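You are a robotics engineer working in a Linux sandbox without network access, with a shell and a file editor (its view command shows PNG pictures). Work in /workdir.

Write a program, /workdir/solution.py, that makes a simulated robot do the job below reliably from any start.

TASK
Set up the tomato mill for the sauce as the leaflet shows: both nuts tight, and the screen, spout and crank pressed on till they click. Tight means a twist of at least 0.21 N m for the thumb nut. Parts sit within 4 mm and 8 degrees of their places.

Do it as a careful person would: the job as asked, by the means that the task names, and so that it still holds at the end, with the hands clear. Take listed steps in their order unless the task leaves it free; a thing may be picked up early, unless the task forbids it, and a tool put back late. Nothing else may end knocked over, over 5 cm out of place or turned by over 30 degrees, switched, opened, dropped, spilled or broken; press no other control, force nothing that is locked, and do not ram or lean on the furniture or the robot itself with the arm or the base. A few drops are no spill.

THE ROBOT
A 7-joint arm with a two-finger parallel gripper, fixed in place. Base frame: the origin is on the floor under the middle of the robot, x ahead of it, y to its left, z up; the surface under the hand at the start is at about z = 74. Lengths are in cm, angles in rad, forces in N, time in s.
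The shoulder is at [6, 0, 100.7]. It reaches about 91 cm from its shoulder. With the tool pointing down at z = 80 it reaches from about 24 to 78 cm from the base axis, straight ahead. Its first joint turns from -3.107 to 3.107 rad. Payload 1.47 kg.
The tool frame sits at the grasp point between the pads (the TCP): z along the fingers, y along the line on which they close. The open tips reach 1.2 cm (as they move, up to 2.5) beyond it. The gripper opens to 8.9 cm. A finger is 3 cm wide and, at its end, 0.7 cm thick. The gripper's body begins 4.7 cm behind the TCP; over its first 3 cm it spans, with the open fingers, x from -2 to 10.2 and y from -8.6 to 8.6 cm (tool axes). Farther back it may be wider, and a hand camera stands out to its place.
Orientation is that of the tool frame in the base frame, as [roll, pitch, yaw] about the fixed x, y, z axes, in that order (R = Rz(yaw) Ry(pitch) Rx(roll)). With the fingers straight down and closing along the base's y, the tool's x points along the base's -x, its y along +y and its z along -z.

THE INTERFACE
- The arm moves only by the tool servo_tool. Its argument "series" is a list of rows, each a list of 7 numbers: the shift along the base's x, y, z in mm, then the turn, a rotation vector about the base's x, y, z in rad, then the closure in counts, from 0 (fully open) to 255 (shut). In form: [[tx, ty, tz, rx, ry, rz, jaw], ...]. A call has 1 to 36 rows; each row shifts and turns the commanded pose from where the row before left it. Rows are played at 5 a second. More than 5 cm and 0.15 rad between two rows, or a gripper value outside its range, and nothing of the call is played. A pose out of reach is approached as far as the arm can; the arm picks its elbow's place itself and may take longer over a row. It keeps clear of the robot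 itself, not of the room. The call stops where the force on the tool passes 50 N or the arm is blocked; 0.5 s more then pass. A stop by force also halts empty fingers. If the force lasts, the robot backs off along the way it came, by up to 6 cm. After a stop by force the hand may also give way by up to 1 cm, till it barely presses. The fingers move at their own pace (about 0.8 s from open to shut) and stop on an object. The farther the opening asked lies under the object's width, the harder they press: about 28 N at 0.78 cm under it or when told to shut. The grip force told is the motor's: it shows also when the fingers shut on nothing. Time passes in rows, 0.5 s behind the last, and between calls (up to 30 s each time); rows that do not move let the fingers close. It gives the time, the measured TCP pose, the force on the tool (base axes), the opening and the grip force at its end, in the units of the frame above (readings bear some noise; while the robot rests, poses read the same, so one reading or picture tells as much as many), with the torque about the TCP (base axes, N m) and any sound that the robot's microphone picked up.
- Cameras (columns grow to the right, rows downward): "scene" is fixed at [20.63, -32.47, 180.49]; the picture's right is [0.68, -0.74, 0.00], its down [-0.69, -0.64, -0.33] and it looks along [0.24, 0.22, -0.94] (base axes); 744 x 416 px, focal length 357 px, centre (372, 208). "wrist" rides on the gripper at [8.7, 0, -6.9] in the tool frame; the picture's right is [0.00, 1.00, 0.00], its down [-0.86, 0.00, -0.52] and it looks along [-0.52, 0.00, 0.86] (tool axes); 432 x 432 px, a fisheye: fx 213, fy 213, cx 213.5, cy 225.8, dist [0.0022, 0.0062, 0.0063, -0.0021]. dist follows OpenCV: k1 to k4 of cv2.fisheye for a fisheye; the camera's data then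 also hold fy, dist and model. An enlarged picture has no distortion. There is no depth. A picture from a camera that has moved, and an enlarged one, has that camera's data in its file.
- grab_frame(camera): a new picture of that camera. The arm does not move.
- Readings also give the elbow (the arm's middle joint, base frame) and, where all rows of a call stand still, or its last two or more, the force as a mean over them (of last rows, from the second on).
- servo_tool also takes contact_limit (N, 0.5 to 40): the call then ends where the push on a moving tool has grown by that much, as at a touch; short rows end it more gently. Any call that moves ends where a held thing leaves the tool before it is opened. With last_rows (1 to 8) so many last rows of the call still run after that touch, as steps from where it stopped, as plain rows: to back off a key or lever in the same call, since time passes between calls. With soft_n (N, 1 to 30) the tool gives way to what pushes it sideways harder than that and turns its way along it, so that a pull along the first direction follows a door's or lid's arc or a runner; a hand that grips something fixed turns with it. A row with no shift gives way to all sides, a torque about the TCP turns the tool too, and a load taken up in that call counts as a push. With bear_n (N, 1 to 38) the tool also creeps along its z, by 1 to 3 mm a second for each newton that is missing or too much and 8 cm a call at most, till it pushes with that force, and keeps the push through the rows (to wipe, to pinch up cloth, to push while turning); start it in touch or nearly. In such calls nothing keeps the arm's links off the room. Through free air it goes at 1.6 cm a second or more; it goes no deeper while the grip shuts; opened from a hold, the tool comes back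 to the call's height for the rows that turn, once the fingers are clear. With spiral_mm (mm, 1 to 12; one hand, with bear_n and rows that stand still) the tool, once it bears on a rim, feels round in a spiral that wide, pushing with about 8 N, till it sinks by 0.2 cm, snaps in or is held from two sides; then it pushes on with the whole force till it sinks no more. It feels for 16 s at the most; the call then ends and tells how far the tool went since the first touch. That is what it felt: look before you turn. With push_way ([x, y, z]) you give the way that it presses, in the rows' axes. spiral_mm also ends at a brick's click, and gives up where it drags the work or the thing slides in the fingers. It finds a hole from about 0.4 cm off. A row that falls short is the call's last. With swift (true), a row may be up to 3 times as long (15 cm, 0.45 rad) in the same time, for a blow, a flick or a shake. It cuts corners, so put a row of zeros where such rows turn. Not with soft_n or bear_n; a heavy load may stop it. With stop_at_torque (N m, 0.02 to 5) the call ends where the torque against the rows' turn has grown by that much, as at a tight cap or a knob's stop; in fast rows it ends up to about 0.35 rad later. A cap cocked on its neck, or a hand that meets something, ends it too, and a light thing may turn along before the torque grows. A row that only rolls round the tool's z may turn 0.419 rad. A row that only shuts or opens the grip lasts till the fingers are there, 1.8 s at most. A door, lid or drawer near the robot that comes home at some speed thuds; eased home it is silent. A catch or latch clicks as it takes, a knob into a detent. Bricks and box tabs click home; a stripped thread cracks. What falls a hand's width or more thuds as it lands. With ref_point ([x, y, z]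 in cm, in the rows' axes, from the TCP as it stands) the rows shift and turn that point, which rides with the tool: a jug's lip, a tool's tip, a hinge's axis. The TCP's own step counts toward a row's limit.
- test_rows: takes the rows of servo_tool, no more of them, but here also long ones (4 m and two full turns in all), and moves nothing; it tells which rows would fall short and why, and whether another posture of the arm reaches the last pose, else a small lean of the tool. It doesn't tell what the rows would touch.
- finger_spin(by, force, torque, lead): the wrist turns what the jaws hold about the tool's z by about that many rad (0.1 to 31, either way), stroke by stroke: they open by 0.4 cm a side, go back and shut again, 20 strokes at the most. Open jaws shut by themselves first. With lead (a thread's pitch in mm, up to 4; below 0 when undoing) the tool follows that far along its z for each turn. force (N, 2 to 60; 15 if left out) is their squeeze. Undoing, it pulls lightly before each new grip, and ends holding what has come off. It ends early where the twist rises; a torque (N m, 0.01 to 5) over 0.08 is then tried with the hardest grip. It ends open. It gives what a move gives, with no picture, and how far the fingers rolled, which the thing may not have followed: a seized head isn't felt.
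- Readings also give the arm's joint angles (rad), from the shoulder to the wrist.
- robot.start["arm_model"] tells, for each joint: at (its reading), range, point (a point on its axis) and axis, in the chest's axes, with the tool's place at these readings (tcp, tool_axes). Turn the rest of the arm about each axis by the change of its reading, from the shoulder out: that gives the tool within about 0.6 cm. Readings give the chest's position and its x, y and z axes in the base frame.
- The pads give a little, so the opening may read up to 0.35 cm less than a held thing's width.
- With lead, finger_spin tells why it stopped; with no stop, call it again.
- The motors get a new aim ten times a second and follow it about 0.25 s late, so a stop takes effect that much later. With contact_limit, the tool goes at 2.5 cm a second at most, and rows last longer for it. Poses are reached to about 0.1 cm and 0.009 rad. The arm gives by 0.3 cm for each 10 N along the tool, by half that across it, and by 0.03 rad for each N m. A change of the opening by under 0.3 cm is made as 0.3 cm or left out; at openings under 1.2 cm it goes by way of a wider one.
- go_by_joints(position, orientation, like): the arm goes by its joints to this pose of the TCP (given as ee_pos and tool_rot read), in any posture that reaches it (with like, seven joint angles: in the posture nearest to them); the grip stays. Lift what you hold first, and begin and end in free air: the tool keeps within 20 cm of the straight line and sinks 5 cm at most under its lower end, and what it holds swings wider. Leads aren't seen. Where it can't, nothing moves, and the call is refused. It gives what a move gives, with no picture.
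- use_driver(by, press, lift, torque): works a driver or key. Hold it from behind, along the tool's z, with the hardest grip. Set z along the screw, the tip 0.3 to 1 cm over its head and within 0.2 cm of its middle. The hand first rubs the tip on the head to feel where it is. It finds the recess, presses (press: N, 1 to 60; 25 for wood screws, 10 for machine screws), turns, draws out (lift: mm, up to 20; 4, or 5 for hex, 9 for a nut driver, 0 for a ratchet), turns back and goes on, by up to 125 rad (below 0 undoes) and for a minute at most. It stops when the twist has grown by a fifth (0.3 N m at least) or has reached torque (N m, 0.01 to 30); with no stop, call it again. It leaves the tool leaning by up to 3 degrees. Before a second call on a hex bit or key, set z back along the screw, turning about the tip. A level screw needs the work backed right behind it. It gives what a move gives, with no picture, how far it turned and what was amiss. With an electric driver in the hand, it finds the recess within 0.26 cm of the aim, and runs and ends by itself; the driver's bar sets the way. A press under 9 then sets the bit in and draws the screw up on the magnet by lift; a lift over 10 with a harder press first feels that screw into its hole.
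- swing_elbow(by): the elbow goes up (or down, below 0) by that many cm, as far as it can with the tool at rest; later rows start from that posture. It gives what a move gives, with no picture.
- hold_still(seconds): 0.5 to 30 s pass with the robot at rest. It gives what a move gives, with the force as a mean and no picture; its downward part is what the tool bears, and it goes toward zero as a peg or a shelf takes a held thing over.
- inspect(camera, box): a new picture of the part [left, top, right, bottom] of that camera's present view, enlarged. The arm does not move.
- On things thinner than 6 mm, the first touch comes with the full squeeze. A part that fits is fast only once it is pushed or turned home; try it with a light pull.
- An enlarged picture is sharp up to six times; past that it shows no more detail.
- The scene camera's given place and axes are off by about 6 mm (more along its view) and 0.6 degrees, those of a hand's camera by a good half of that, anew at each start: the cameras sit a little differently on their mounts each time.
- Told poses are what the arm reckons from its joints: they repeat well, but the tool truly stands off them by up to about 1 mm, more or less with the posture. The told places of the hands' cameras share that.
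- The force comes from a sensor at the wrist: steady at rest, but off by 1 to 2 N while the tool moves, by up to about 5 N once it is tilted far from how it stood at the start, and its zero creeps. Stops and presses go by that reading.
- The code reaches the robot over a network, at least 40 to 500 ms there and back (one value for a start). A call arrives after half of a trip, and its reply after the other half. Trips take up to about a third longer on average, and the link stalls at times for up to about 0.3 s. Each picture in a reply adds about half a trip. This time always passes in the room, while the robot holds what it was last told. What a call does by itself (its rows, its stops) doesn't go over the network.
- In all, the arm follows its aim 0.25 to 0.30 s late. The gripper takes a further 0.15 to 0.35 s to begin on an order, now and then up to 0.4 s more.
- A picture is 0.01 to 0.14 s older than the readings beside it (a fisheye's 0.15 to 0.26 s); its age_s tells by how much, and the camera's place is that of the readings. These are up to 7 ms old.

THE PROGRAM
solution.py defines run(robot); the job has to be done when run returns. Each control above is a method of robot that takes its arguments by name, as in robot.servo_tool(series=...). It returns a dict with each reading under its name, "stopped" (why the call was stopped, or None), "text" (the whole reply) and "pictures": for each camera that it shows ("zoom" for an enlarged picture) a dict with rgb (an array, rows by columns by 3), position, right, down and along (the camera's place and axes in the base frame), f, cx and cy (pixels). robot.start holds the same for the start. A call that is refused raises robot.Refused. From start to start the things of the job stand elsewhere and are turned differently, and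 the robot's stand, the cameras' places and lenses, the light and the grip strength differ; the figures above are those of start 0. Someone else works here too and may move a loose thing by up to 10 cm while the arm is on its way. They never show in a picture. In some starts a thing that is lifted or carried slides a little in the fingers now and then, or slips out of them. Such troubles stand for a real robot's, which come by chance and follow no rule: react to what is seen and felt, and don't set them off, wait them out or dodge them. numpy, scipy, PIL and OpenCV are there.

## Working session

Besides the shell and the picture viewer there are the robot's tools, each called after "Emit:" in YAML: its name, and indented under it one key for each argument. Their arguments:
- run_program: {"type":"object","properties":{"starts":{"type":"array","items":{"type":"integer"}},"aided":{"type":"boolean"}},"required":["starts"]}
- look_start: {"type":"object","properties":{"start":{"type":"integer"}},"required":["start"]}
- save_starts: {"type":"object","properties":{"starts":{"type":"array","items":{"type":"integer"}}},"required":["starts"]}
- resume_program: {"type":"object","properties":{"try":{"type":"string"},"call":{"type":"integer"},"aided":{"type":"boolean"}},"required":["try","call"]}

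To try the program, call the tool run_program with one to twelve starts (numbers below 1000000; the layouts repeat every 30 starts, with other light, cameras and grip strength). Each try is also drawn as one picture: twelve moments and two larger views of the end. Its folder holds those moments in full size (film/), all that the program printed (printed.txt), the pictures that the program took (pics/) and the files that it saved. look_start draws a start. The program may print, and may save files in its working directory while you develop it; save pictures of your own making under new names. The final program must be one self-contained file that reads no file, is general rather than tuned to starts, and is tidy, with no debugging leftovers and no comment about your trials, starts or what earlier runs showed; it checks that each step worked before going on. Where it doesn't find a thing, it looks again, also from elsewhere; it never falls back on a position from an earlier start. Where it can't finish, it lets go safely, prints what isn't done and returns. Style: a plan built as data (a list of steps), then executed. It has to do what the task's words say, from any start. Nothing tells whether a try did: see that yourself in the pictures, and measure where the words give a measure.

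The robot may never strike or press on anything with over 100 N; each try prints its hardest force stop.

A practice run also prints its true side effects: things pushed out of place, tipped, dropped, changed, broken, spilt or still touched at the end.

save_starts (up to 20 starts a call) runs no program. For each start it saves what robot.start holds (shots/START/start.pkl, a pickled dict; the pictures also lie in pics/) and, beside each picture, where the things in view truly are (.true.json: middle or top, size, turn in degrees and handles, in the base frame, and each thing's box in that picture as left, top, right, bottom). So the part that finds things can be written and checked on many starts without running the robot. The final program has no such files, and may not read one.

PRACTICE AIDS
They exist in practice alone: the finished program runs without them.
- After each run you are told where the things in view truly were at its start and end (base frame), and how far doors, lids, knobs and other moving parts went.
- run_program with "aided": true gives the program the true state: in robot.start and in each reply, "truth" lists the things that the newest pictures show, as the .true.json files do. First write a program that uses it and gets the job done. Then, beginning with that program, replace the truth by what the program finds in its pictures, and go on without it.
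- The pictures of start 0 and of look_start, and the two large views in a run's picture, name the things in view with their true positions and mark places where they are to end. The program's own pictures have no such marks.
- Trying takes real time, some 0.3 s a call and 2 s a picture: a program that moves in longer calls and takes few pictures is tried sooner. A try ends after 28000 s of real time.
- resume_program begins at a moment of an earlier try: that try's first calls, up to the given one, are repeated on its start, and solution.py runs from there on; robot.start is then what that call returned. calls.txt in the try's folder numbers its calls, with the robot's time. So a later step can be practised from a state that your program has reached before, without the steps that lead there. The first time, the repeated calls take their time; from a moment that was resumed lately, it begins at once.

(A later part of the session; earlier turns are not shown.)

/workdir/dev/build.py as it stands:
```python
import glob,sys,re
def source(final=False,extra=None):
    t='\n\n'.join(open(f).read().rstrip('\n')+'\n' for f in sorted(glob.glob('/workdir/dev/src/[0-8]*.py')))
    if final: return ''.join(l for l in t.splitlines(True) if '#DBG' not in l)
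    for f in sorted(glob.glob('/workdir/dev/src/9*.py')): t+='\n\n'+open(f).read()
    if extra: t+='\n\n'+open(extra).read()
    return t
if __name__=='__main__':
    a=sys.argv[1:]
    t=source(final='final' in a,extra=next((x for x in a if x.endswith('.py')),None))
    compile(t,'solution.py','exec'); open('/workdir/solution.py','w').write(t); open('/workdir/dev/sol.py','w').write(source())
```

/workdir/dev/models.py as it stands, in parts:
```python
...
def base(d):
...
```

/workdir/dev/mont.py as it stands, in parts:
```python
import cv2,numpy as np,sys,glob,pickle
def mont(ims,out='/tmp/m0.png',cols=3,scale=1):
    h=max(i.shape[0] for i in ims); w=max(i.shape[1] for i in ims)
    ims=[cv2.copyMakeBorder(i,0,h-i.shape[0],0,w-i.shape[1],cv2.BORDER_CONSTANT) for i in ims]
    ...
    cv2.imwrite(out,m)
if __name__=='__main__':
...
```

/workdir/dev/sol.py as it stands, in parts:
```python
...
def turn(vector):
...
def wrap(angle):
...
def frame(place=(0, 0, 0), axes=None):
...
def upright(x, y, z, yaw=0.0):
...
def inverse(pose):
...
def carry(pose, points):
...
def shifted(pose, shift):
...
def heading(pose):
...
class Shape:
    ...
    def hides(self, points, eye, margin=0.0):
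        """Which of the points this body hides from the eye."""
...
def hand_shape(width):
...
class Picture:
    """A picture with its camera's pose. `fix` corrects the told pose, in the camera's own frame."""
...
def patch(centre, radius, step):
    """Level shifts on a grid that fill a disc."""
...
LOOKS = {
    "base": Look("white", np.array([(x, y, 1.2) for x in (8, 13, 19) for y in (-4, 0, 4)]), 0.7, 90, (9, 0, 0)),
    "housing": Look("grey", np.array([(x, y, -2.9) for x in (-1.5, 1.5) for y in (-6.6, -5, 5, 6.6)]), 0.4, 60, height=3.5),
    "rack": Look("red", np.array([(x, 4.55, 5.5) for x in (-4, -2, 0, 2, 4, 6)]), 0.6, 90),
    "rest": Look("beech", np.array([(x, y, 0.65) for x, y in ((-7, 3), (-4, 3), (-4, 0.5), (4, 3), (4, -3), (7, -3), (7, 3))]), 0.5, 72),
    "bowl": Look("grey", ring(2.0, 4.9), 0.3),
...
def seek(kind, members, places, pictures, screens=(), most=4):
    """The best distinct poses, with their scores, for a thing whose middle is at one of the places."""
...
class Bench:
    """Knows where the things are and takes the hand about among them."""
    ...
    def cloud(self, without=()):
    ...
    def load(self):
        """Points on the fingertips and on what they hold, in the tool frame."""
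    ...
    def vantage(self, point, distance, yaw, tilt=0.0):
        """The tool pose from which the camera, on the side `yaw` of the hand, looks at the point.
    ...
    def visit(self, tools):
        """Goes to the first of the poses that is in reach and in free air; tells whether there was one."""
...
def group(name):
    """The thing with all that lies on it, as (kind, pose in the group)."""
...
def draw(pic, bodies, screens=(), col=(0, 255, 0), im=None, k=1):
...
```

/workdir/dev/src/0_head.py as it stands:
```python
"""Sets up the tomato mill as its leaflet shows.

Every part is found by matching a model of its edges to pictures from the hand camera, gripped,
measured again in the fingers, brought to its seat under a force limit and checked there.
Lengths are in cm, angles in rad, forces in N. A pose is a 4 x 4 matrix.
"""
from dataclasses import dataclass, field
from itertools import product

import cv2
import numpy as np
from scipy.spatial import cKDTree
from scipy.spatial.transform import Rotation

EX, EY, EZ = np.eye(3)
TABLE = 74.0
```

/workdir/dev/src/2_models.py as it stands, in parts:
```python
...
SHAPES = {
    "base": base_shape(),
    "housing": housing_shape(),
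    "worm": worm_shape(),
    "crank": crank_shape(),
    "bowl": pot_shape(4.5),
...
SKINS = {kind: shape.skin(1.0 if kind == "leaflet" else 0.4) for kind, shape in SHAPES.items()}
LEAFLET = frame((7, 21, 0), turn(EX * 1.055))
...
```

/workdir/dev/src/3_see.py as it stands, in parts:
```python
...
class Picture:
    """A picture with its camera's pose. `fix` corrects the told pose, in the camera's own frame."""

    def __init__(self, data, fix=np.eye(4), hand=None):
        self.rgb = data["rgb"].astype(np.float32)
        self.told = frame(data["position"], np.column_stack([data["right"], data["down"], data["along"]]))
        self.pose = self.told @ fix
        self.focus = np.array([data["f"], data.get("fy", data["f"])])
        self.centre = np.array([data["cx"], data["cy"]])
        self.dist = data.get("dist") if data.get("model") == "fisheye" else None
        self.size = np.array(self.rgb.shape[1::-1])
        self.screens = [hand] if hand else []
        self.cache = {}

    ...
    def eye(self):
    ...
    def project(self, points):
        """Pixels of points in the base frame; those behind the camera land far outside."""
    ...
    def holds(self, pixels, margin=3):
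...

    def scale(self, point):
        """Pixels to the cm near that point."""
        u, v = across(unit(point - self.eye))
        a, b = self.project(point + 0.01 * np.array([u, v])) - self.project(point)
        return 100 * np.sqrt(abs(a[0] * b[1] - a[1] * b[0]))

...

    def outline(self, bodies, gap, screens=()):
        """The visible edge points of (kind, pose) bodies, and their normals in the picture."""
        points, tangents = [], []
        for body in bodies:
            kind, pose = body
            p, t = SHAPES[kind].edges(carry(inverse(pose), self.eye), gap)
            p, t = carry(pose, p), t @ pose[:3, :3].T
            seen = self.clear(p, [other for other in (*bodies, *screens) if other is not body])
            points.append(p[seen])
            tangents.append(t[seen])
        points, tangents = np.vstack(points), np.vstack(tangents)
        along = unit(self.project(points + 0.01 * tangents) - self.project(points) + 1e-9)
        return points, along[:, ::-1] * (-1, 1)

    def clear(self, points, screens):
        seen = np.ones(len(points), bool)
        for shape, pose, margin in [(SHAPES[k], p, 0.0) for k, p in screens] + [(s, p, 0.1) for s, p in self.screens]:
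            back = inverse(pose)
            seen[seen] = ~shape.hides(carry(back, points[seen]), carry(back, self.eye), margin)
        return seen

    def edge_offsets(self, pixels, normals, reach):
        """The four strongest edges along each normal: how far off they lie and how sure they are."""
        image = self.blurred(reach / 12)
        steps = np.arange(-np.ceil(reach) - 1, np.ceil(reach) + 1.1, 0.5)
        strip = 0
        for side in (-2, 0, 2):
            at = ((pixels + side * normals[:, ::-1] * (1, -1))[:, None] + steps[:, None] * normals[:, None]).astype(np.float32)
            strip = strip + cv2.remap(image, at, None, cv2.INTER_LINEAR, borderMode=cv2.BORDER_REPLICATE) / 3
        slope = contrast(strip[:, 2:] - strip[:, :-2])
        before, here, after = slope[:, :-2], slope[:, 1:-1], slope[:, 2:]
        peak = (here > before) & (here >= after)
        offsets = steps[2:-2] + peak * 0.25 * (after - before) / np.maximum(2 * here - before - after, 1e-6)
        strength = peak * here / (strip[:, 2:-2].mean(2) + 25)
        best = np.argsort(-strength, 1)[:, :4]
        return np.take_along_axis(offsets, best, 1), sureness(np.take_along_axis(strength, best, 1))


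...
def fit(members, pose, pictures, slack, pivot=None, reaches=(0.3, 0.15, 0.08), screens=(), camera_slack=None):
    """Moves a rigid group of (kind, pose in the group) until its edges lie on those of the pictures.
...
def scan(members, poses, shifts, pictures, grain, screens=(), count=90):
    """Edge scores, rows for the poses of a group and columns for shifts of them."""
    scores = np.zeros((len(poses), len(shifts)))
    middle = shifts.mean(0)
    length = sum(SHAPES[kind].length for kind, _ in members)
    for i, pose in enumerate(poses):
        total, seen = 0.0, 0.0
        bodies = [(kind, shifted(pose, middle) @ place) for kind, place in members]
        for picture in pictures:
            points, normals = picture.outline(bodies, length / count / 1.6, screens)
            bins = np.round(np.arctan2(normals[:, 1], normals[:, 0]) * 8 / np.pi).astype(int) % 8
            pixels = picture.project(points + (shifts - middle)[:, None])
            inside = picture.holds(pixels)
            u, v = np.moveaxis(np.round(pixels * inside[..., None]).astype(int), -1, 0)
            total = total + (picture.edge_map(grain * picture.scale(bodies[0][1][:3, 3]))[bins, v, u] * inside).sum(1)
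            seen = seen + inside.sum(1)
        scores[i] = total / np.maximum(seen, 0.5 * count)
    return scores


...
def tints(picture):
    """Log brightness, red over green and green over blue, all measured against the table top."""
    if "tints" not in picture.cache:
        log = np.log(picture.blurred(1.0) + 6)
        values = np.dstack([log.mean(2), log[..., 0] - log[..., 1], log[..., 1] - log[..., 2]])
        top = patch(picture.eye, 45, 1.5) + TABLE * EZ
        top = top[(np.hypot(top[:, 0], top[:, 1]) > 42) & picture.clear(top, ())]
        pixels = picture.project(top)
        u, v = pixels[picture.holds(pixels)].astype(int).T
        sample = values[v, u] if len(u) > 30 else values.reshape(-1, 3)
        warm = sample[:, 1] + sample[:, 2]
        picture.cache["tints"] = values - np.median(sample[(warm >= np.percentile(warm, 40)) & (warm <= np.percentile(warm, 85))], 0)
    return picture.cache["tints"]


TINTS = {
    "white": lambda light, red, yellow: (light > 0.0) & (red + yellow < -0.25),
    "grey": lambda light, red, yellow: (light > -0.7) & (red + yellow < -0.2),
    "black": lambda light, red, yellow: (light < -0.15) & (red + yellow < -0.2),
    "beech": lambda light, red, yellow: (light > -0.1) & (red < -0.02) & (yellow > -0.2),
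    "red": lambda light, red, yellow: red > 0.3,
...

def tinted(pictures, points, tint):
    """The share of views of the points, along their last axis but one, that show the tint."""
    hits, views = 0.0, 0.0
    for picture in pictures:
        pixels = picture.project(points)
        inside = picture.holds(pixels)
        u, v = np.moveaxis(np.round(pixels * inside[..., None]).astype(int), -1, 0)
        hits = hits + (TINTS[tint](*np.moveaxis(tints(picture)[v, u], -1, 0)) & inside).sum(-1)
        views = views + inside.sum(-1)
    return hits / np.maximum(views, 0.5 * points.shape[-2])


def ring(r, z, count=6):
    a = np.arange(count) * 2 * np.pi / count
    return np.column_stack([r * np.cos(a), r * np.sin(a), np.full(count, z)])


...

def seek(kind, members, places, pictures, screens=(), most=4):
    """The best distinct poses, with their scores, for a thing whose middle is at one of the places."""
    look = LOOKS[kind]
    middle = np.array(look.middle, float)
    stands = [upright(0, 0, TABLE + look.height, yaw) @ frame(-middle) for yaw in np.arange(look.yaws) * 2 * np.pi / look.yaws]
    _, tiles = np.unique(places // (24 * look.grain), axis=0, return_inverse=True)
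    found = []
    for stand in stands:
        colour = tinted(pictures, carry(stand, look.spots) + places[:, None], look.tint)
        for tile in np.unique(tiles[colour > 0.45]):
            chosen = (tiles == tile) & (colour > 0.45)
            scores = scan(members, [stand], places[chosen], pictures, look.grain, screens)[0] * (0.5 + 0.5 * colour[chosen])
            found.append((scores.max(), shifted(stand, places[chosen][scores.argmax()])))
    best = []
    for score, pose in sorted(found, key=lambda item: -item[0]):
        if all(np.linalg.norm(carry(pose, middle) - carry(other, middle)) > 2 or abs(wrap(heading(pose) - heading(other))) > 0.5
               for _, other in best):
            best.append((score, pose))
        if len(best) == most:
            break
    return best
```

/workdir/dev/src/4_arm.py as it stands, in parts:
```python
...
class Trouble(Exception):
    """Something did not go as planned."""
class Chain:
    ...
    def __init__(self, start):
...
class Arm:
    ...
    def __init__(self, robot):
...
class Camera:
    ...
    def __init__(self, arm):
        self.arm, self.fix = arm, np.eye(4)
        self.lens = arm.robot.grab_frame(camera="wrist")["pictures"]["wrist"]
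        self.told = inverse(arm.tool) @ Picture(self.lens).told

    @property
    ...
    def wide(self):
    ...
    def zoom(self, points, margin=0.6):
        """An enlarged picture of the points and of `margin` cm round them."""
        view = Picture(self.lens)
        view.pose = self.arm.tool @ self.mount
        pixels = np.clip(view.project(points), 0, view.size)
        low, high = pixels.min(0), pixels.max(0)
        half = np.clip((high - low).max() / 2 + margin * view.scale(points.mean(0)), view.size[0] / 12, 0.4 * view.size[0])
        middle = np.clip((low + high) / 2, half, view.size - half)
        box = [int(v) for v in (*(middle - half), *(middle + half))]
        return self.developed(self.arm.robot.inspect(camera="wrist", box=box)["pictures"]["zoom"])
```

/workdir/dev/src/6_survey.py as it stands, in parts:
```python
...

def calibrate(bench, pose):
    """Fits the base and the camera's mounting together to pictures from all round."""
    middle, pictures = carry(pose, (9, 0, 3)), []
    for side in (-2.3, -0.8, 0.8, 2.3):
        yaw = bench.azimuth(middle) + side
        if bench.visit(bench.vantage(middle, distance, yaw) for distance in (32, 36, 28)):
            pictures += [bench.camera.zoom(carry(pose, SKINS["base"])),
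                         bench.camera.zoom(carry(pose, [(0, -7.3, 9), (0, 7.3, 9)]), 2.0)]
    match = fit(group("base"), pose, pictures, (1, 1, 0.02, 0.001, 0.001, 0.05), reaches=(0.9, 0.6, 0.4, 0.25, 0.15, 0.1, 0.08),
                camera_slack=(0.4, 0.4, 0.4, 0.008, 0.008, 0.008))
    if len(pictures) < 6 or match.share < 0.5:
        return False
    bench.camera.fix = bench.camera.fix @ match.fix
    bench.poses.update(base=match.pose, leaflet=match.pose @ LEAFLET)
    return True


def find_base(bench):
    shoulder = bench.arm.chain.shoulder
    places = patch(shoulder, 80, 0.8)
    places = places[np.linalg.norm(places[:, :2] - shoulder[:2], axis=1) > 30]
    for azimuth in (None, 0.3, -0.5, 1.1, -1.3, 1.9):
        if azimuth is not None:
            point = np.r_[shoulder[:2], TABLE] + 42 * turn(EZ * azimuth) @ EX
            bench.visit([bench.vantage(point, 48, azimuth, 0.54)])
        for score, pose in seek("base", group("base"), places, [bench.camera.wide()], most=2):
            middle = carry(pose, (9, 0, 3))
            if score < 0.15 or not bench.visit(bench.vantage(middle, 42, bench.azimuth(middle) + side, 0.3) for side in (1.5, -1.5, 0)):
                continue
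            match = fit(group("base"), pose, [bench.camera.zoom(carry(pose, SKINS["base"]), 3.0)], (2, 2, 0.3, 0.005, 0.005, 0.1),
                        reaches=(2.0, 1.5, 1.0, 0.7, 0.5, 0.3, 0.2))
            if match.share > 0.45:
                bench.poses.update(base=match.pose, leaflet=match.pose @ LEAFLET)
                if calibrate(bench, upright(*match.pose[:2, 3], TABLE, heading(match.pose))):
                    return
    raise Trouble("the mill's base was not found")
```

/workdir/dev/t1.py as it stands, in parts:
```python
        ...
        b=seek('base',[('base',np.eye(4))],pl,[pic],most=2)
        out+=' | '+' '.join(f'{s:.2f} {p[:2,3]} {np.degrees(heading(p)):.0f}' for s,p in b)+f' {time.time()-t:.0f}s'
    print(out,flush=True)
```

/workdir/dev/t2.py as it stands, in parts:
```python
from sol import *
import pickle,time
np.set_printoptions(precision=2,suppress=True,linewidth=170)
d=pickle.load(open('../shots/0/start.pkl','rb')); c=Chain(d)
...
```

Emit:
run_program:
  starts: [0,6]
  aided: true

```text
start 0: the program ran to its end; ended at 55 s after 31 calls; force stops 0; side effects: none; picture: runs/007_start0/film.png
truly, at the start (base frame, cm): mill housing middle [62.0, 32.5, 78.3], turned -45.0 degrees; mill worm middle [70.4, -31.2, 79.0], turned -20.0 degrees; spacer bush middle [38.6, 28.5, 77.0], turned -49.0 degrees; hopper middle [48.6, -42.0, 77.7], turned -75.0 degrees; tomato pusher middle [45.5, -8.2, 79.4], turned -68.0 degrees; pulp bowl middle [35.5, 4.4, 76.5], turned 66.0 degrees; skin cup middle [46.3, 21.4, 76.5], turned -98.0 degrees; thumb nut middle [43.5, -16.5, 75.0], turned -101.0 degrees; thumb nut middle [39.3, 17.8, 75.0], turned 63.0 degrees; cone screen middle [60.8, -29.2, 79.1], turned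 81.0 degrees; skin spout middle [64.4, -40.6, 79.0], turned 96.0 degrees; mill crank middle [31.8, 33.7, 77.1], turned 53.0 degrees; crank rest middle [33.7, 32.2, 75.2], turned -37.0 degrees
truly, at the end (base frame, cm): mill housing middle [62.0, 32.5, 78.3], turned -45.0 degrees; mill worm middle [70.4, -31.2, 79.0], turned -20.0 degrees; spacer bush middle [38.6, 28.5, 77.0], turned -49.0 degrees; hopper middle [48.6, -42.0, 77.7], turned -75.0 degrees; tomato pusher middle [45.5, -8.2, 79.4], turned -68.0 degrees; pulp bowl middle [35.5, 4.4, 76.5], turned 66.0 degrees; skin cup middle [46.3, 21.4, 76.5], turned -98.0 degrees; thumb nut middle [43.5, -16.5, 75.0], turned -101.0 degrees; thumb nut middle [39.3, 17.8, 75.0], turned 63.0 degrees; cone screen middle [60.8, -29.2, 79.1], turned 81.0 degrees; skin spout middle [64.4, -40.6, 79.0], turned 96.0 degrees; mill crank middle [31.8, 33.7, 77.1], turned 53.0 degrees; drying rack middle [66.2, -33.0, 76.3], turned -73.0 degrees
base [52.94  4.98 74.  ] yaw -75.1 [ 0.24  0.04 -0.29  0.01 -0.01  0.01]

start 6: the program ran to its end; ended at 61 s after 32 calls; force stops 0; side effects: none; picture: runs/007_start6/film.png
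truly, at the start (base frame, cm): mill housing middle [67.9, -23.2, 78.3], turned -102.0 degrees; mill worm middle [34.0, -76.8, 79.0], turned -69.0 degrees; spacer bush middle [50.0, -21.1, 77.0], turned -106.0 degrees; hopper middle [9.3, -67.9, 77.7], turned -117.0 degrees; tomato pusher middle [48.9, -27.6, 79.4], turned -95.0 degrees; pulp bowl middle [13.7, -52.2, 76.5], turned 15.0 degrees; skin cup middle [30.3, -40.8, 76.5], turned -141.0 degrees; thumb nut middle [39.2, -11.3, 75.0], turned -173.0 degrees; thumb nut middle [34.6, -30.0, 75.0], turned -62.0 degrees; cone screen middle [29.2, -68.4, 79.1], turned 32.0 degrees; skin spout middle [23.0, -78.6, 79.0], turned 48.0 degrees; mill crank middle [50.6, -12.5, 77.1], turned -3.0 degrees
truly, at the end (base frame, cm): mill housing middle [67.9, -23.2, 78.3], turned -102.0 degrees; mill worm middle [34.0, -76.8, 79.0], turned -69.0 degrees; spacer bush middle [50.0, -21.1, 77.0], turned -106.0 degrees; hopper middle [9.3, -67.9, 77.7], turned -117.0 degrees; tomato pusher middle [48.9, -27.6, 79.4], turned -95.0 degrees; pulp bowl middle [13.7, -52.2, 76.5], turned 15.0 degrees; skin cup middle [30.3, -40.8, 76.5], turned -141.0 degrees; thumb nut middle [39.2, -11.3, 75.0], turned -173.0 degrees; thumb nut middle [34.6, -30.0, 75.0], turned -62.0 degrees; cone screen middle [29.2, -68.4, 79.1], turned 32.0 degrees; skin spout middle [23.0, -78.6, 79.0], turned 48.0 degrees; mill crank middle [50.6, -12.5, 77.1], turned -3.0 degrees; drying rack middle [29.9, -74.9, 76.3], turned -121.0 degrees
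base [ 45.97 -38.99  74.  ] yaw -120.1 [ 0.18 -0.04 -0.14 -0.01 -0.    0.01]
```

```bash
cd /workdir/runs; cut -c1-220 007_start0/log.txt; grep fit 007_start6/log.txt; ls 007_start0 007_start0/fits
```

```text
  #3 go_by t17 r24   [ 56.06  -0.09 108.72] F [0.1 0.1 0.1] T [-0.02  0.    0.  ] w 8.880 0.100 [ 0.03  0.05 -0.18  1.66  0.31  1.43 -1.61] 
  #4 hold_ t18 r25  {'seconds': 0.5} [ 56.06  -0.11 108.71] F [-0.1  0.   0.2] T [-0.01 -0.03 -0.01] w 8.880 0.100  mean force: [-0.01, 0.09, 0.08]
 fit1 base share 0.88 [52.79  4.71 73.66] yaw -74.7 moved [-0.65 -0.02 -0.34] [-0.26 -0.12  1.29]  0.1s
  #6 go_by t22 r28   [ 53.29  -5.23 102.92] F [ 0.2  0.  -0.1] T [0.   0.01 0.  ] w 8.880 0.000 [ 0.02 -0.02 -0.2   1.89  0.15  1.27  0.28] 
  #7 go_by t26 r30   [49.55 -9.49 97.53] F [ 0.3  0.2 -0.1] T [-0.02  0.04  0.  ] w 8.880 0.100 [-0.05 -0.09 -0.16  2.11 -0.02  1.11  2.18] 
  #8 hold_ t27 r31  {'seconds': 0.5} [49.55 -9.48 97.52] F [ 0.2  0.4 -0.1] T [-0.06  0.02  0.  ] w 8.880 0.100  mean force: [0.21, 0.26, -0.08]
  #11 go_by t30 r34   [60.31 -9.89 97.51] F [ 0.1  0.  -0.1] T [ 0.   -0.01  0.  ] w 8.880 0.000 [-0.18  0.27  0.    1.67  0.    1.2   0.7 ] 
  #12 hold_ t31 r35  {'seconds': 0.5} [60.29 -9.91 97.52] F [0.2 0.1 0.1] T [0.   0.02 0.  ] w 8.880 0.100  mean force: [0.07, 0.12, -0.03]
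  #15 go_by t35 r38   [60.96  1.32 97.53] F [ 0.1  0.1 -0.1] T [-0.01  0.01  0.01] w 8.880 0.000 [-0.03  0.26  0.06  1.68 -0.02  1.2  -0.69] 
  #16 hold_ t36 r39  {'seconds': 0.5} [60.96  1.3  97.53] F [ 0.1  0.1 -0.1] T [-0.01  0.01  0.  ] w 8.880 0.000  mean force: [0.16, 0.04, -0.09]
  #19 go_by t40 r43   [50.28  2.19 97.53] F [ 0.2  0.2 -0.4] T [-0.02  0.03 -0.01] w 8.880 0.100 [-0.07 -0.09  0.12  2.12  0.01  1.11 -2.18] 
  #20 hold_ t41 r43  {'seconds': 0.5} [50.31  2.18 97.53] F [ 0.2  0.2 -0.3] T [-0.02  0.03 -0.01] w 8.880 0.000  mean force: [0.21, 0.14, -0.2]
 fit2 base share 0.76 [52.94  4.98 74.  ] yaw -75.1 moved [ 0.15  0.26 -0.  ] [ 0.02  0.04 -0.39] fix [0.2411, 0.0413, -0.2895, 0.0049, -0.0049, 0.0053] 0.5s
  #23 go_by t45 r48   [ 37.42  30.69 107.51] F [ 0.4  0.3 -0.3] T [-0.03  0.03  0.  ] w 8.880 0.100 [ 0.76 -0.5   0.02  2.39  0.01  0.76 -0.  ] 
  #24 hold_ t47 r49  {'seconds': 0.5} [ 37.42  30.71 107.52] F [ 0.2  0.1 -0.1] T [-0.01  0.01  0.  ] w 8.880 0.100  mean force: [0.13, 0.15, -0.16]
  #26 go_by t49 r51   [ 45.27   0.65 107.57] F [ 0.1  0.2 -0.1] T [-0.03  0.   -0.01] w 8.880 0.000 [ 0.02 -0.68 -0.    2.51  0.    0.81  0.  ] 
  #27 hold_ t50 r52  {'seconds': 0.5} [ 45.26   0.64 107.48] F [ 0.   0.1 -0.3] T [-0.01 -0.02 -0.01] w 8.880 0.000  mean force: [0.19, 0.17, -0.34]
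  #29 go_by t53 r55   [ 54.28 -29.69 107.49] F [ 0.3 -0.1 -0.4] T [ 0.   -0.01 -0.01] w 8.880 0.100 [-0.51 -0.06 -0.04  1.99 -0.    0.71  0.01] 
  #30 hold_ t54 r56  {'seconds': 0.5} [ 54.27 -29.71 107.5 ] F [ 0.2 -0.1 -0.5] T [ 0.   -0.03  0.  ] w 8.880 0.000  mean force: [0.21, -0.01, -0.42]
 fit1 base share 0.84 [ 46.   -38.78  73.75] yaw -119.7 moved [ 1.1   0.62 -0.25] [ 0.09 -0.22  0.35]  0.1s
 fit2 base share 0.76 [ 45.97 -38.99  74.  ] yaw -120.1 moved [-0.03 -0.21 -0.  ] [ 0.02 -0.02 -0.48] fix [0.1807, -0.0358, -0.1412, -0.0052, -0.0035, 0.0074] 0.4s
007_start0:
calls.txt
film
film.png
fits
log.txt
pics
printed.txt
solution.py
survey.pkl

007_start0/fits:
001.jpg
002.jpg
```

View /workdir/runs/007_start0/fits/002.jpg

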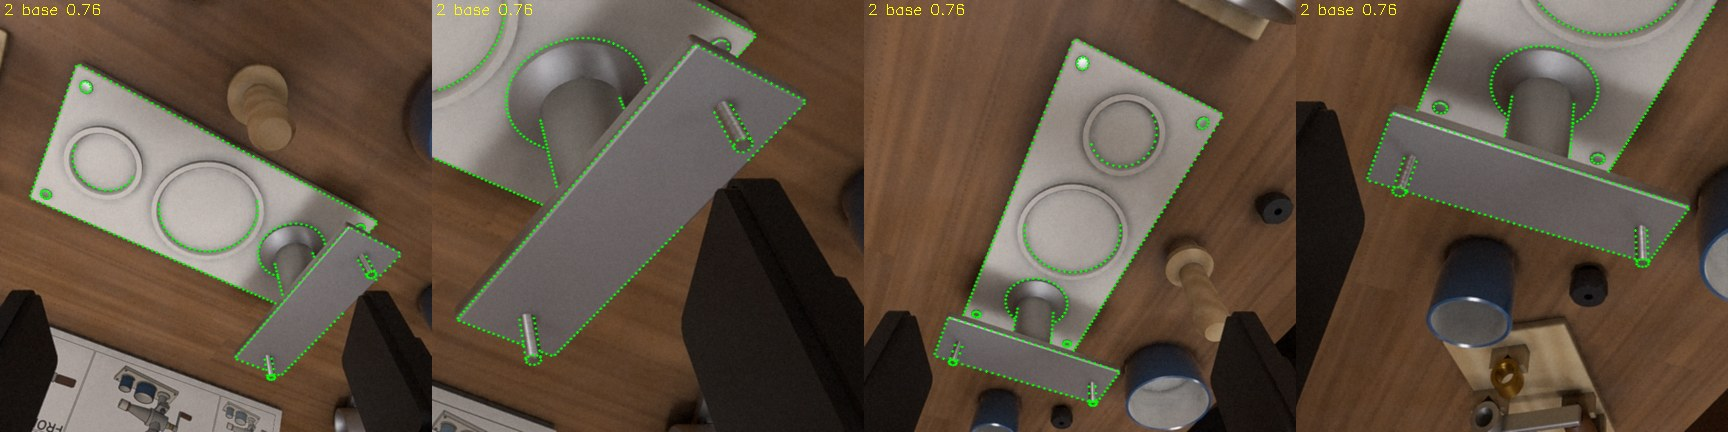

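```bash
cd /workdir/dev; cat > t3.py <<'EOF'
import sys,glob; sys.path.insert(0,'.')
exec(open('sol.py').read())
from mont import mont
NAMES={'housing':'mill housing','rack':'drying rack','rest':'crank rest','bowl':'pulp bowl','cup':'skin cup','hopper':'hopper','pusher':'tomato pusher','nut':'thumb nut'}
ims=[]
for f in sorted(sum((glob.glob(f'../runs/{a}/survey.pkl') for a in sys.argv[1:]),[])):
    d=pickle.load(open(f,'rb')); base=d['poses']['base']
    pics=[Picture(p['data'],d['fix'],(hand_shape(p['width']),p['tool'])) for p in d['pics']]
    truth={}
    for t in sum((p['truth'] or [] for p in d['pics']),[]): truth.setdefault(t['name'],set()).add(tuple(t['centre']))
    print(f)
    o=[draw(p,[('base',base),('leaflet',d['poses']['leaflet'])]) for p in pics]
    for kind,look in LOOKS.items():
        if kind=='base': continue
        t=time.time()
        pl=patch(base[:3,3],62,look.grain*1.1); loc=carry(inverse(base),pl); pl=pl[(loc[:,1]>-34)&(loc[:,1]<28)]
        b=seek(kind,group(kind),pl,pics,most=4)
        tr=np.array(list(truth.get(NAMES[kind],[(0,0,0)])))
        print(' ',kind,' | '.join(f"{s:.2f} {np.linalg.norm(tr[:,:2]-p[:2,3],axis=1).min():.1f}" for s,p in b),f'{time.time()-t:.0f}s',flush=True)
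        for s,p in b[:1+(kind=='nut')]:
            for pic,im in zip(pics,o): draw(pic,[(k,p@pl) for k,pl in group(kind)],im=im,col=(255,255,0))
    ims+=o
mont(ims,cols=3,scale=1.3)
EOF
python3 t3.py '007*'
```

```text
../runs/007_start0/survey.pkl
  housing 0.28 1.3 | 0.24 0.9 | 0.19 65.8 | 0.19 67.1 72s
  rack 0.25 0.4 | 0.11 4.8 | 0.07 8.4 | 0.07 3.6 11s
  rest 0.25 0.3 | 0.17 0.3 | 0.16 64.9 | 0.15 65.2 46s
  bowl 0.45 0.5 | 0.19 19.7 | 0.18 50.2 | 0.18 46.6 2s
  cup 0.46 0.4 | 0.25 34.1 | 0.22 21.5 | 0.21 21.1 3s
  hopper 0.47 0.5 | 0.14 36.5 | 0.14 49.3 | 0.13 35.5 1s
  pusher 0.35 0.3 | 0.14 31.5 | 0.13 3.4 | 0.13 29.0 2s
  nut 0.57 0.1 | 0.28 35.0 | 0.20 0.8 | 0.20 30.8 1s
../runs/007_start6/survey.pkl
  housing 0.29 1.3 | 0.26 0.8 | 0.21 69.7 | 0.17 49.4 75s
  rack 0.27 0.4 | 0.14 2.9 | 0.14 3.3 | 0.07 5.3 12s
  rest 0.27 0.5 | 0.19 0.1 | 0.18 52.4 | 0.17 52.8 44s
  bowl 0.56 0.3 | 0.18 23.8 | 0.18 61.9 | 0.18 18.5 2s
  cup 0.55 0.3 | 0.21 40.6 | 0.21 18.5 | 0.20 40.2 3s
  hopper 0.45 0.4 | 0.15 37.8 | 0.15 40.6 | 0.12 96.5 1s
  pusher 0.29 0.4 | 0.16 45.8 | 0.15 51.3 | 0.13 9.3 1s
  nut 0.51 0.6 | 0.46 0.6 | 0.19 25.0 | 0.19 33.5 1s
```

View /tmp/m0.png

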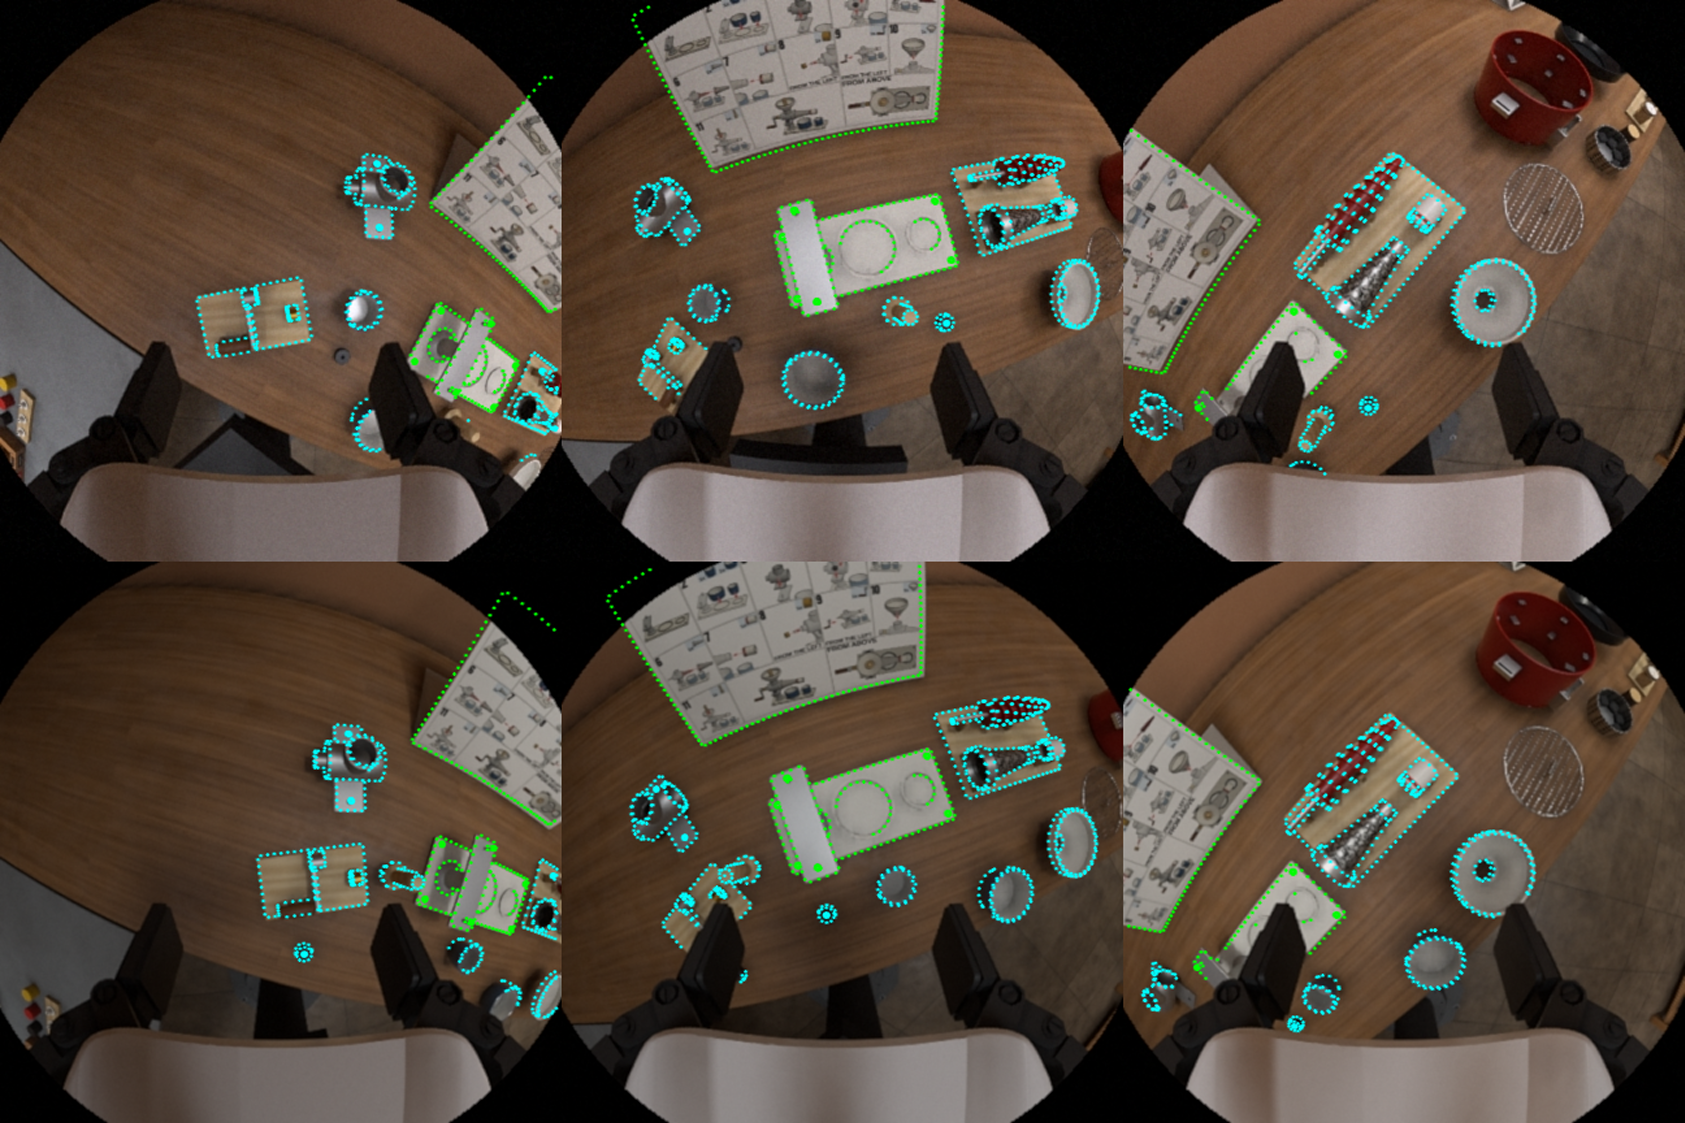

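```bash
cd /workdir/dev; python3 - <<'EOF'
p='src/3_see.py'; s=open(p).read()
s=s.replace('''        self.screens = [hand] if hand else []
''','''        self.hand = hand
''')
s=s.replace('''    def scale(self, point):''','''    def shows(self, points):
        """Whole pixels (rows, columns) of far points, and which of them are in view beside the hand."""
        if "free" not in self.cache:
            free = np.ones(self.rgb.shape[:2], np.uint8)
            shape, tool = self.hand
            for low, high in shape.blocks:
                corners = carry(tool, list(product(*np.linspace(low - 0.1, high + 0.1, 5).T)))
                corners = corners[(corners - self.eye) @ self.pose[:3, 2] > 1]
                if len(corners):
                    cv2.fillConvexPoly(free, cv2.convexHull(self.project(corners).astype(np.int32)), 0)
            v, u = np.indices(free.shape)
            lit = self.dist is None or np.hypot(u - self.centre[0], v - self.centre[1]) < 1.1 * self.focus[0]
            self.cache["free"] = (free > 0) & lit
        pixels = self.project(points)
        inside = self.holds(pixels)
        u, v = np.moveaxis(np.round(pixels * inside[..., None]).astype(int), -1, 0)
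        return v, u, inside & self.cache["free"][v, u]

    def scale(self, point):''')
s=s.replace('''    def outline(self, bodies, gap, screens=()):
        """The visible edge points of (kind, pose) bodies, and their normals in the picture."""
''','''    def outline(self, bodies, gap, screens=(), hand=True):
        """The edge points of (kind, pose) bodies that nothing hides, and their normals in the picture."""
''')
s=s.replace('''            seen = self.clear(p, [other for other in (*bodies, *screens) if other is not body])
''','''            covers = [(SHAPES[other[0]], other[1], 0.0) for other in (*bodies, *screens) if other is not body]
            seen = np.ones(len(p), bool)
            for shape, place, margin in covers + [(*self.hand, 0.1)] * hand:
                back = inverse(place)
                seen[seen] = ~shape.hides(carry(back, p[seen]), carry(back, self.eye), margin)
''')
a=s.index("    def clear(self, points, screens):"); b=s.index("    def edge_offsets")
s=s[:a]+s[b:]
s=s.replace("def __init__(self, data, fix=np.eye(4), hand=None):","def __init__(self, data, fix, hand):")
s=s.replace('''    """A picture with its camera's pose. `fix` corrects the told pose, in the camera's own frame."""''','''    """A picture with its camera's pose. `fix` corrects the told pose; `hand` is the hand's shape and pose."""''')
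s=s.replace("length / count / 1.6, screens)","length / count / 1.6, screens, hand=False)")
s=s.replace('''            pixels = picture.project(points + (shifts - middle)[:, None])
            inside = picture.holds(pixels)
            u, v = np.moveaxis(np.round(pixels * inside[..., None]).astype(int), -1, 0)
''','''            v, u, inside = picture.shows(points + (shifts - middle)[:, None])
''')
s=s.replace('''        top = top[(np.hypot(top[:, 0], top[:, 1]) > 42) & picture.clear(top, ())]
        pixels = picture.project(top)
        u, v = pixels[picture.holds(pixels)].astype(int).T
        sample = values[v, u] if len(u) > 30 else values.reshape(-1, 3)
''','''        v, u, inside = picture.shows(top[np.hypot(top[:, 0], top[:, 1]) > 42])
        sample = values[v[inside], u[inside]] if inside.sum() > 30 else values.reshape(-1, 3)
''')
a=s.index("def tinted("); b=s.index("def ring(")
s=s[:a]+'''def tinted(pictures, points, tint):
    """For each point, the share of its views that show the tint."""
    hits, views = 0.0, 0.0
    for picture in pictures:
        v, u, inside = picture.shows(points)
        hits = hits + (TINTS[tint](*np.moveaxis(tints(picture)[v, u], -1, 0)) & inside)
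        views = views + inside
    return hits / np.maximum(views, 1)


'''+s[b:]
a=s.index("def seek(")
s=s[:a]+'''def seek(kind, members, centre, radius, allowed, pictures, most=4):
    """The best distinct poses, with their scores, for a thing that stands at an allowed place round the centre."""
    look = LOOKS[kind]
    step, middle = 1.1 * look.grain, np.array(look.middle, float)
    line = np.arange(-(radius // step), radius // step + 1) * step
    grid = np.stack(np.meshgrid(line + centre[0], line + centre[1], [0.0], indexing="ij"), -1)[:, :, 0]
    open_ground = allowed(grid)
    layers = {z: tinted(pictures, grid + (TABLE + look.height + z) * EZ, look.tint) for z in set(look.spots[:, 2])}
    tiles = np.add.outer(1000 * (np.arange(len(line)) // 22), np.arange(len(line)) // 22)
    leads = []
    for yaw in np.arange(look.yaws) * 2 * np.pi / look.yaws:
        stand = upright(0, 0, TABLE + look.height, yaw) @ frame(-middle)
        offsets = np.round(carry(stand, look.spots)[:, :2] / step).astype(int)
        colour = open_ground * np.mean([np.roll(layers[z], -offset, (0, 1)) for z, offset in zip(look.spots[:, 2], offsets)], 0)
        good = colour > 0.4
        leads += [(colour[chosen], stand, grid[chosen]) for chosen in (good & (tiles == tile) for tile in np.unique(tiles[good]))]
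    found = []
    for colour, stand, places in sorted(leads, key=lambda lead: -lead[0].max())[:500]:
        scores = scan(members, [stand], places, pictures, look.grain)[0] * (0.5 + 0.5 * colour)
        found.append((scores.max(), shifted(stand, places[scores.argmax()])))
    best = []
    for score, pose in sorted(found, key=lambda item: -item[0]):
        if len(best) < most and all(np.linalg.norm(carry(pose, middle) - carry(other, middle)) > 2
                                    or abs(wrap(heading(pose) - heading(other))) > 0.5 for _, other in best):
            best.append((score, pose))
    return best
'''
open(p,'w').write(s)
p='src/4_arm.py'; s=open(p).read()
s=s.replace('''        self.arm, self.fix = arm, np.eye(4)
        self.lens = arm.robot.grab_frame(camera="wrist")["pictures"]["wrist"]
        self.told = inverse(arm.tool) @ Picture(self.lens).told
''','''        self.arm, self.fix = arm, np.eye(4)
        self.lens = self.wide()
        self.told = inverse(arm.tool) @ self.lens.told
''').replace("view = Picture(self.lens)","view = copy(self.lens)")
open(p,'w').write(s)
p='src/0_head.py'; s=open(p).read()
s=s.replace("from dataclasses","from copy import copy\nfrom dataclasses")
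open(p,'w').write(s)
p='src/6_survey.py'; s=open(p).read()
a=s.index("def calibrate(")
s=s[:a]+'''def calibrate(bench, pose):
    """Fits the base and the camera's mounting together to pictures from all round."""
    pictures = []
    for side, x, distance, tilt in ((-2.4, 0, 26, 0), (-1.4, 20, 32, 0.45), (-0.5, -2, 30, -0.1), (0.5, 18, 28, 0),
                                    (1.4, -2, 32, 0.45), (2.4, 14, 34, 0)):
        point = carry(pose, (x, 0, 3))
        if bench.visit(bench.vantage(point, distance + more, bench.azimuth(point) + side, tilt) for more in (0, 4, -4)):
            pictures.append(bench.camera.zoom(carry(pose, SKINS["base"])))
    match = fit(group("base"), pose, pictures, (1, 1, 0.02, 0.001, 0.001, 0.05), reaches=(0.9, 0.6, 0.4, 0.25, 0.15, 0.1, 0.08),
                camera_slack=(0.4, 0.4, 0.4, 0.008, 0.008, 0.008))
    if len(pictures) < 4 or match.share < 0.5:
        return False
    bench.camera.fix = bench.camera.fix @ match.fix
    bench.poses.update(base=match.pose, leaflet=match.pose @ LEAFLET)
    return True


def find_base(bench):
    shoulder = bench.arm.chain.shoulder

    def in_reach(places):
        return abs(np.linalg.norm(places[..., :2] - shoulder[:2], axis=-1) - 55) < 25

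    for azimuth in (None, 0.3, -0.5, 1.1, -1.3, 1.9):
        if azimuth is not None:
            point = np.r_[shoulder[:2], TABLE] + 42 * turn(EZ * azimuth) @ EX
            bench.visit([bench.vantage(point, 48, azimuth, 0.54)])
        for score, pose in seek("base", group("base"), shoulder, 90, in_reach, [bench.camera.wide()], most=2):
            middle = carry(pose, (9, 0, 3))
            views = (bench.vantage(middle, 42, bench.azimuth(middle) + side, 0.3) for side in (-1.5, 1.5, 0))
            if score < 0.15 or not bench.visit(views):
                continue
            match = fit(group("base"), pose, [bench.camera.zoom(carry(pose, SKINS["base"]), 3.0)],
                        (2, 2, 0.3, 0.005, 0.005, 0.1), reaches=(2.0, 1.5, 1.0, 0.7, 0.5, 0.3, 0.2))
            if match.share > 0.45:
                bench.poses.update(base=match.pose, leaflet=match.pose @ LEAFLET)
                if calibrate(bench, upright(*match.pose[:2, 3], TABLE, heading(match.pose))):
                    return
    raise Trouble("the mill's base was not found")


def free_ground(bench, without=()):
    """Tells which places lie on the work area and are not taken by a known thing."""
    taken = cKDTree(bench.cloud(without)[:, :2])
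    back = inverse(bench.poses["base"])

    def allowed(places):
        x, y, _ = np.moveaxis(carry(back, places), -1, 0)
        free = (abs(x - 4) < 60) & (abs(y) < 34)
        free[free] = taken.query(places[free][:, :2], distance_upper_bound=1.0)[0] > 0.9
        return free
    return allowed
'''
open(p,'w').write(s)
s=open('t3.py').read()
a=s.index("    for kind,look in LOOKS"); b=s.index("        tr=np")
s=s[:a]+'''    B=Bench.__new__(Bench); B.poses=dict(d['poses'])
    for kind in ('hopper','rack','bowl','cup','rest','housing','pusher','nut'):
        t=time.time()
        b=seek(kind,group(kind),carry(base,(4,0,0)),66,free_ground(B),pics,most=4)
        if b: B.poses[kind]=b[0][1]
'''+s[b:]
open('t3.py','w').write("import pickle,time\n"+s)
EOF
python3 build.py x1.py; python3 t3.py '007*'
```

```text
../runs/007_start0/survey.pkl
  hopper 0.47 0.2 | 0.12 49.4 | 0.11 91.9 | 0.09 19.8 2s
  rack 0.27 0.6 | 0.14 3.6 | 0.08 9.2 | 0.07 3.6 11s
  bowl 0.56 0.3 | 0.20 30.6 | 0.18 14.5 | 0.18 19.8 1s
  cup 0.49 0.4 | 0.24 34.2 | 0.22 30.0 | 0.22 21.0 2s
  rest 0.28 0.3 | 0.19 0.3 | 0.14 3.5 | 0.12 5.8 16s
  housing 0.24 1.0 | 0.13 51.8 | 0.12 63.3 | 0.11 51.8 10s
  pusher 0.35 0.3 | 0.14 3.3 | 0.13 26.9 | 0.12 46.5 2s
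  nut 0.59 0.3 | 0.32 25.8 | 0.28 0.7 | 0.23 21.1 1s
../runs/007_start6/survey.pkl
  hopper 0.45 0.5 | 0.09 95.3 | 0.09 16.7 | 0.09 4.3 2s
  rack 0.26 0.2 | 0.10 5.1 | 0.09 8.7 | 0.09 3.5 12s
  bowl 0.56 0.3 | 0.17 58.4 | 0.17 62.3 | 0.17 58.5 1s
  cup 0.50 0.3 | 0.24 40.8 | 0.16 44.4 | 0.16 15.4 2s
  rest 0.31 0.2 | 0.20 0.2 | 0.14 6.6 | 0.13 5.0 18s
  housing 0.29 1.2 | 0.26 0.8 | 0.13 41.5 | 0.13 59.3 10s
  pusher 0.36 0.3 | 0.13 18.1 | 0.11 17.6 | 0.10 3.5 1s
  nut 0.64 0.4 | 0.56 0.6 | 0.22 25.0 | 0.20 9.4 1s
```

```bash
cd /workdir/dev; python3 - <<'EOF'
import json,glob,numpy as np
R={}
for i in range(30):
    seen=set()
    for f in glob.glob(f'../shots/{i}/pics/*.true.json'):
        for t in json.load(open(f))['things']:
            k=(t['name'],tuple(t['centre']))
            if k in seen: continue
            seen.add(k); R.setdefault(t['name'],[]).append((round(np.hypot(t['centre'][0]-6,t['centre'][1]),0),i))
for k,v in R.items():
    v.sort(); print(k,len(v),v[:2],v[len(v)//2][0],v[-4:])
EOF
```

```text
mill housing 30 [(np.float64(45.0), 29), (np.float64(49.0), 5)] 65.0 [(np.float64(68.0), 1), (np.float64(68.0), 26), (np.float64(69.0), 17), (np.float64(70.0), 20)]
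mill worm 30 [(np.float64(68.0), 22), (np.float64(69.0), 2)] 76.0 [(np.float64(80.0), 20), (np.float64(80.0), 23), (np.float64(81.0), 3), (np.float64(82.0), 6)]
spacer bush 30 [(np.float64(35.0), 5), (np.float64(37.0), 16)] 45.0 [(np.float64(53.0), 14), (np.float64(53.0), 17), (np.float64(58.0), 25), (np.float64(66.0), 18)]
hopper 30 [(np.float64(44.0), 18), (np.float64(53.0), 2)] 60.0 [(np.float64(64.0), 14), (np.float64(66.0), 20), (np.float64(68.0), 6), (np.float64(68.0), 23)]
tomato pusher 30 [(np.float64(28.0), 10), (np.float64(30.0), 29)] 41.0 [(np.float64(53.0), 26), (np.float64(57.0), 2), (np.float64(57.0), 16), (np.float64(59.0), 5)]
pulp bowl 30 [(np.float64(30.0), 0), (np.float64(37.0), 18)] 46.0 [(np.float64(51.0), 23), (np.float64(52.0), 8), (np.float64(53.0), 6), (np.float64(53.0), 20)]
skin cup 30 [(np.float64(31.0), 22), (np.float64(33.0), 5)] 41.0 [(np.float64(47.0), 14), (np.float64(47.0), 23), (np.float64(50.0), 1), (np.float64(51.0), 20)]
thumb nut 60 [(np.float64(29.0), 2), (np.float64(29.0), 24)] 42.0 [(np.float64(66.0), 18), (np.float64(67.0), 7), (np.float64(67.0), 28), (np.float64(75.0), 20)]
cone screen 30 [(np.float64(58.0), 22), (np.float64(59.0), 2)] 66.0 [(np.float64(71.0), 20), (np.float64(71.0), 23), (np.float64(72.0), 3), (np.float64(72.0), 6)]
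skin spout 30 [(np.float64(66.0), 22), (np.float64(67.0), 2)] 73.0 [(np.float64(79.0), 20), (np.float64(79.0), 23), (np.float64(80.0), 6), (np.float64(82.0), 3)]
mill crank 30 [(np.float64(41.0), 9), (np.float64(41.0), 26)] 48.0 [(np.float64(55.0), 27), (np.float64(56.0), 19), (np.float64(59.0), 25), (np.float64(69.0), 18)]
crank rest 11 [(np.float64(41.0), 2), (np.float64(42.0), 0)] 47.0 [(np.float64(54.0), 14), (np.float64(54.0), 27), (np.float64(55.0), 19), (np.float64(59.0), 25)]
drying rack 3 [(np.float64(68.0), 5), (np.float64(69.0), 10)] 69.0 [(np.float64(68.0), 5), (np.float64(69.0), 10), (np.float64(69.0), 16)]
cooking grate 1 [(np.float64(79.0), 5)] 79.0 [(np.float64(79.0), 5)]
leaflet 1 [(np.float64(87.0), 8)] 87.0 [(np.float64(87.0), 8)]
```

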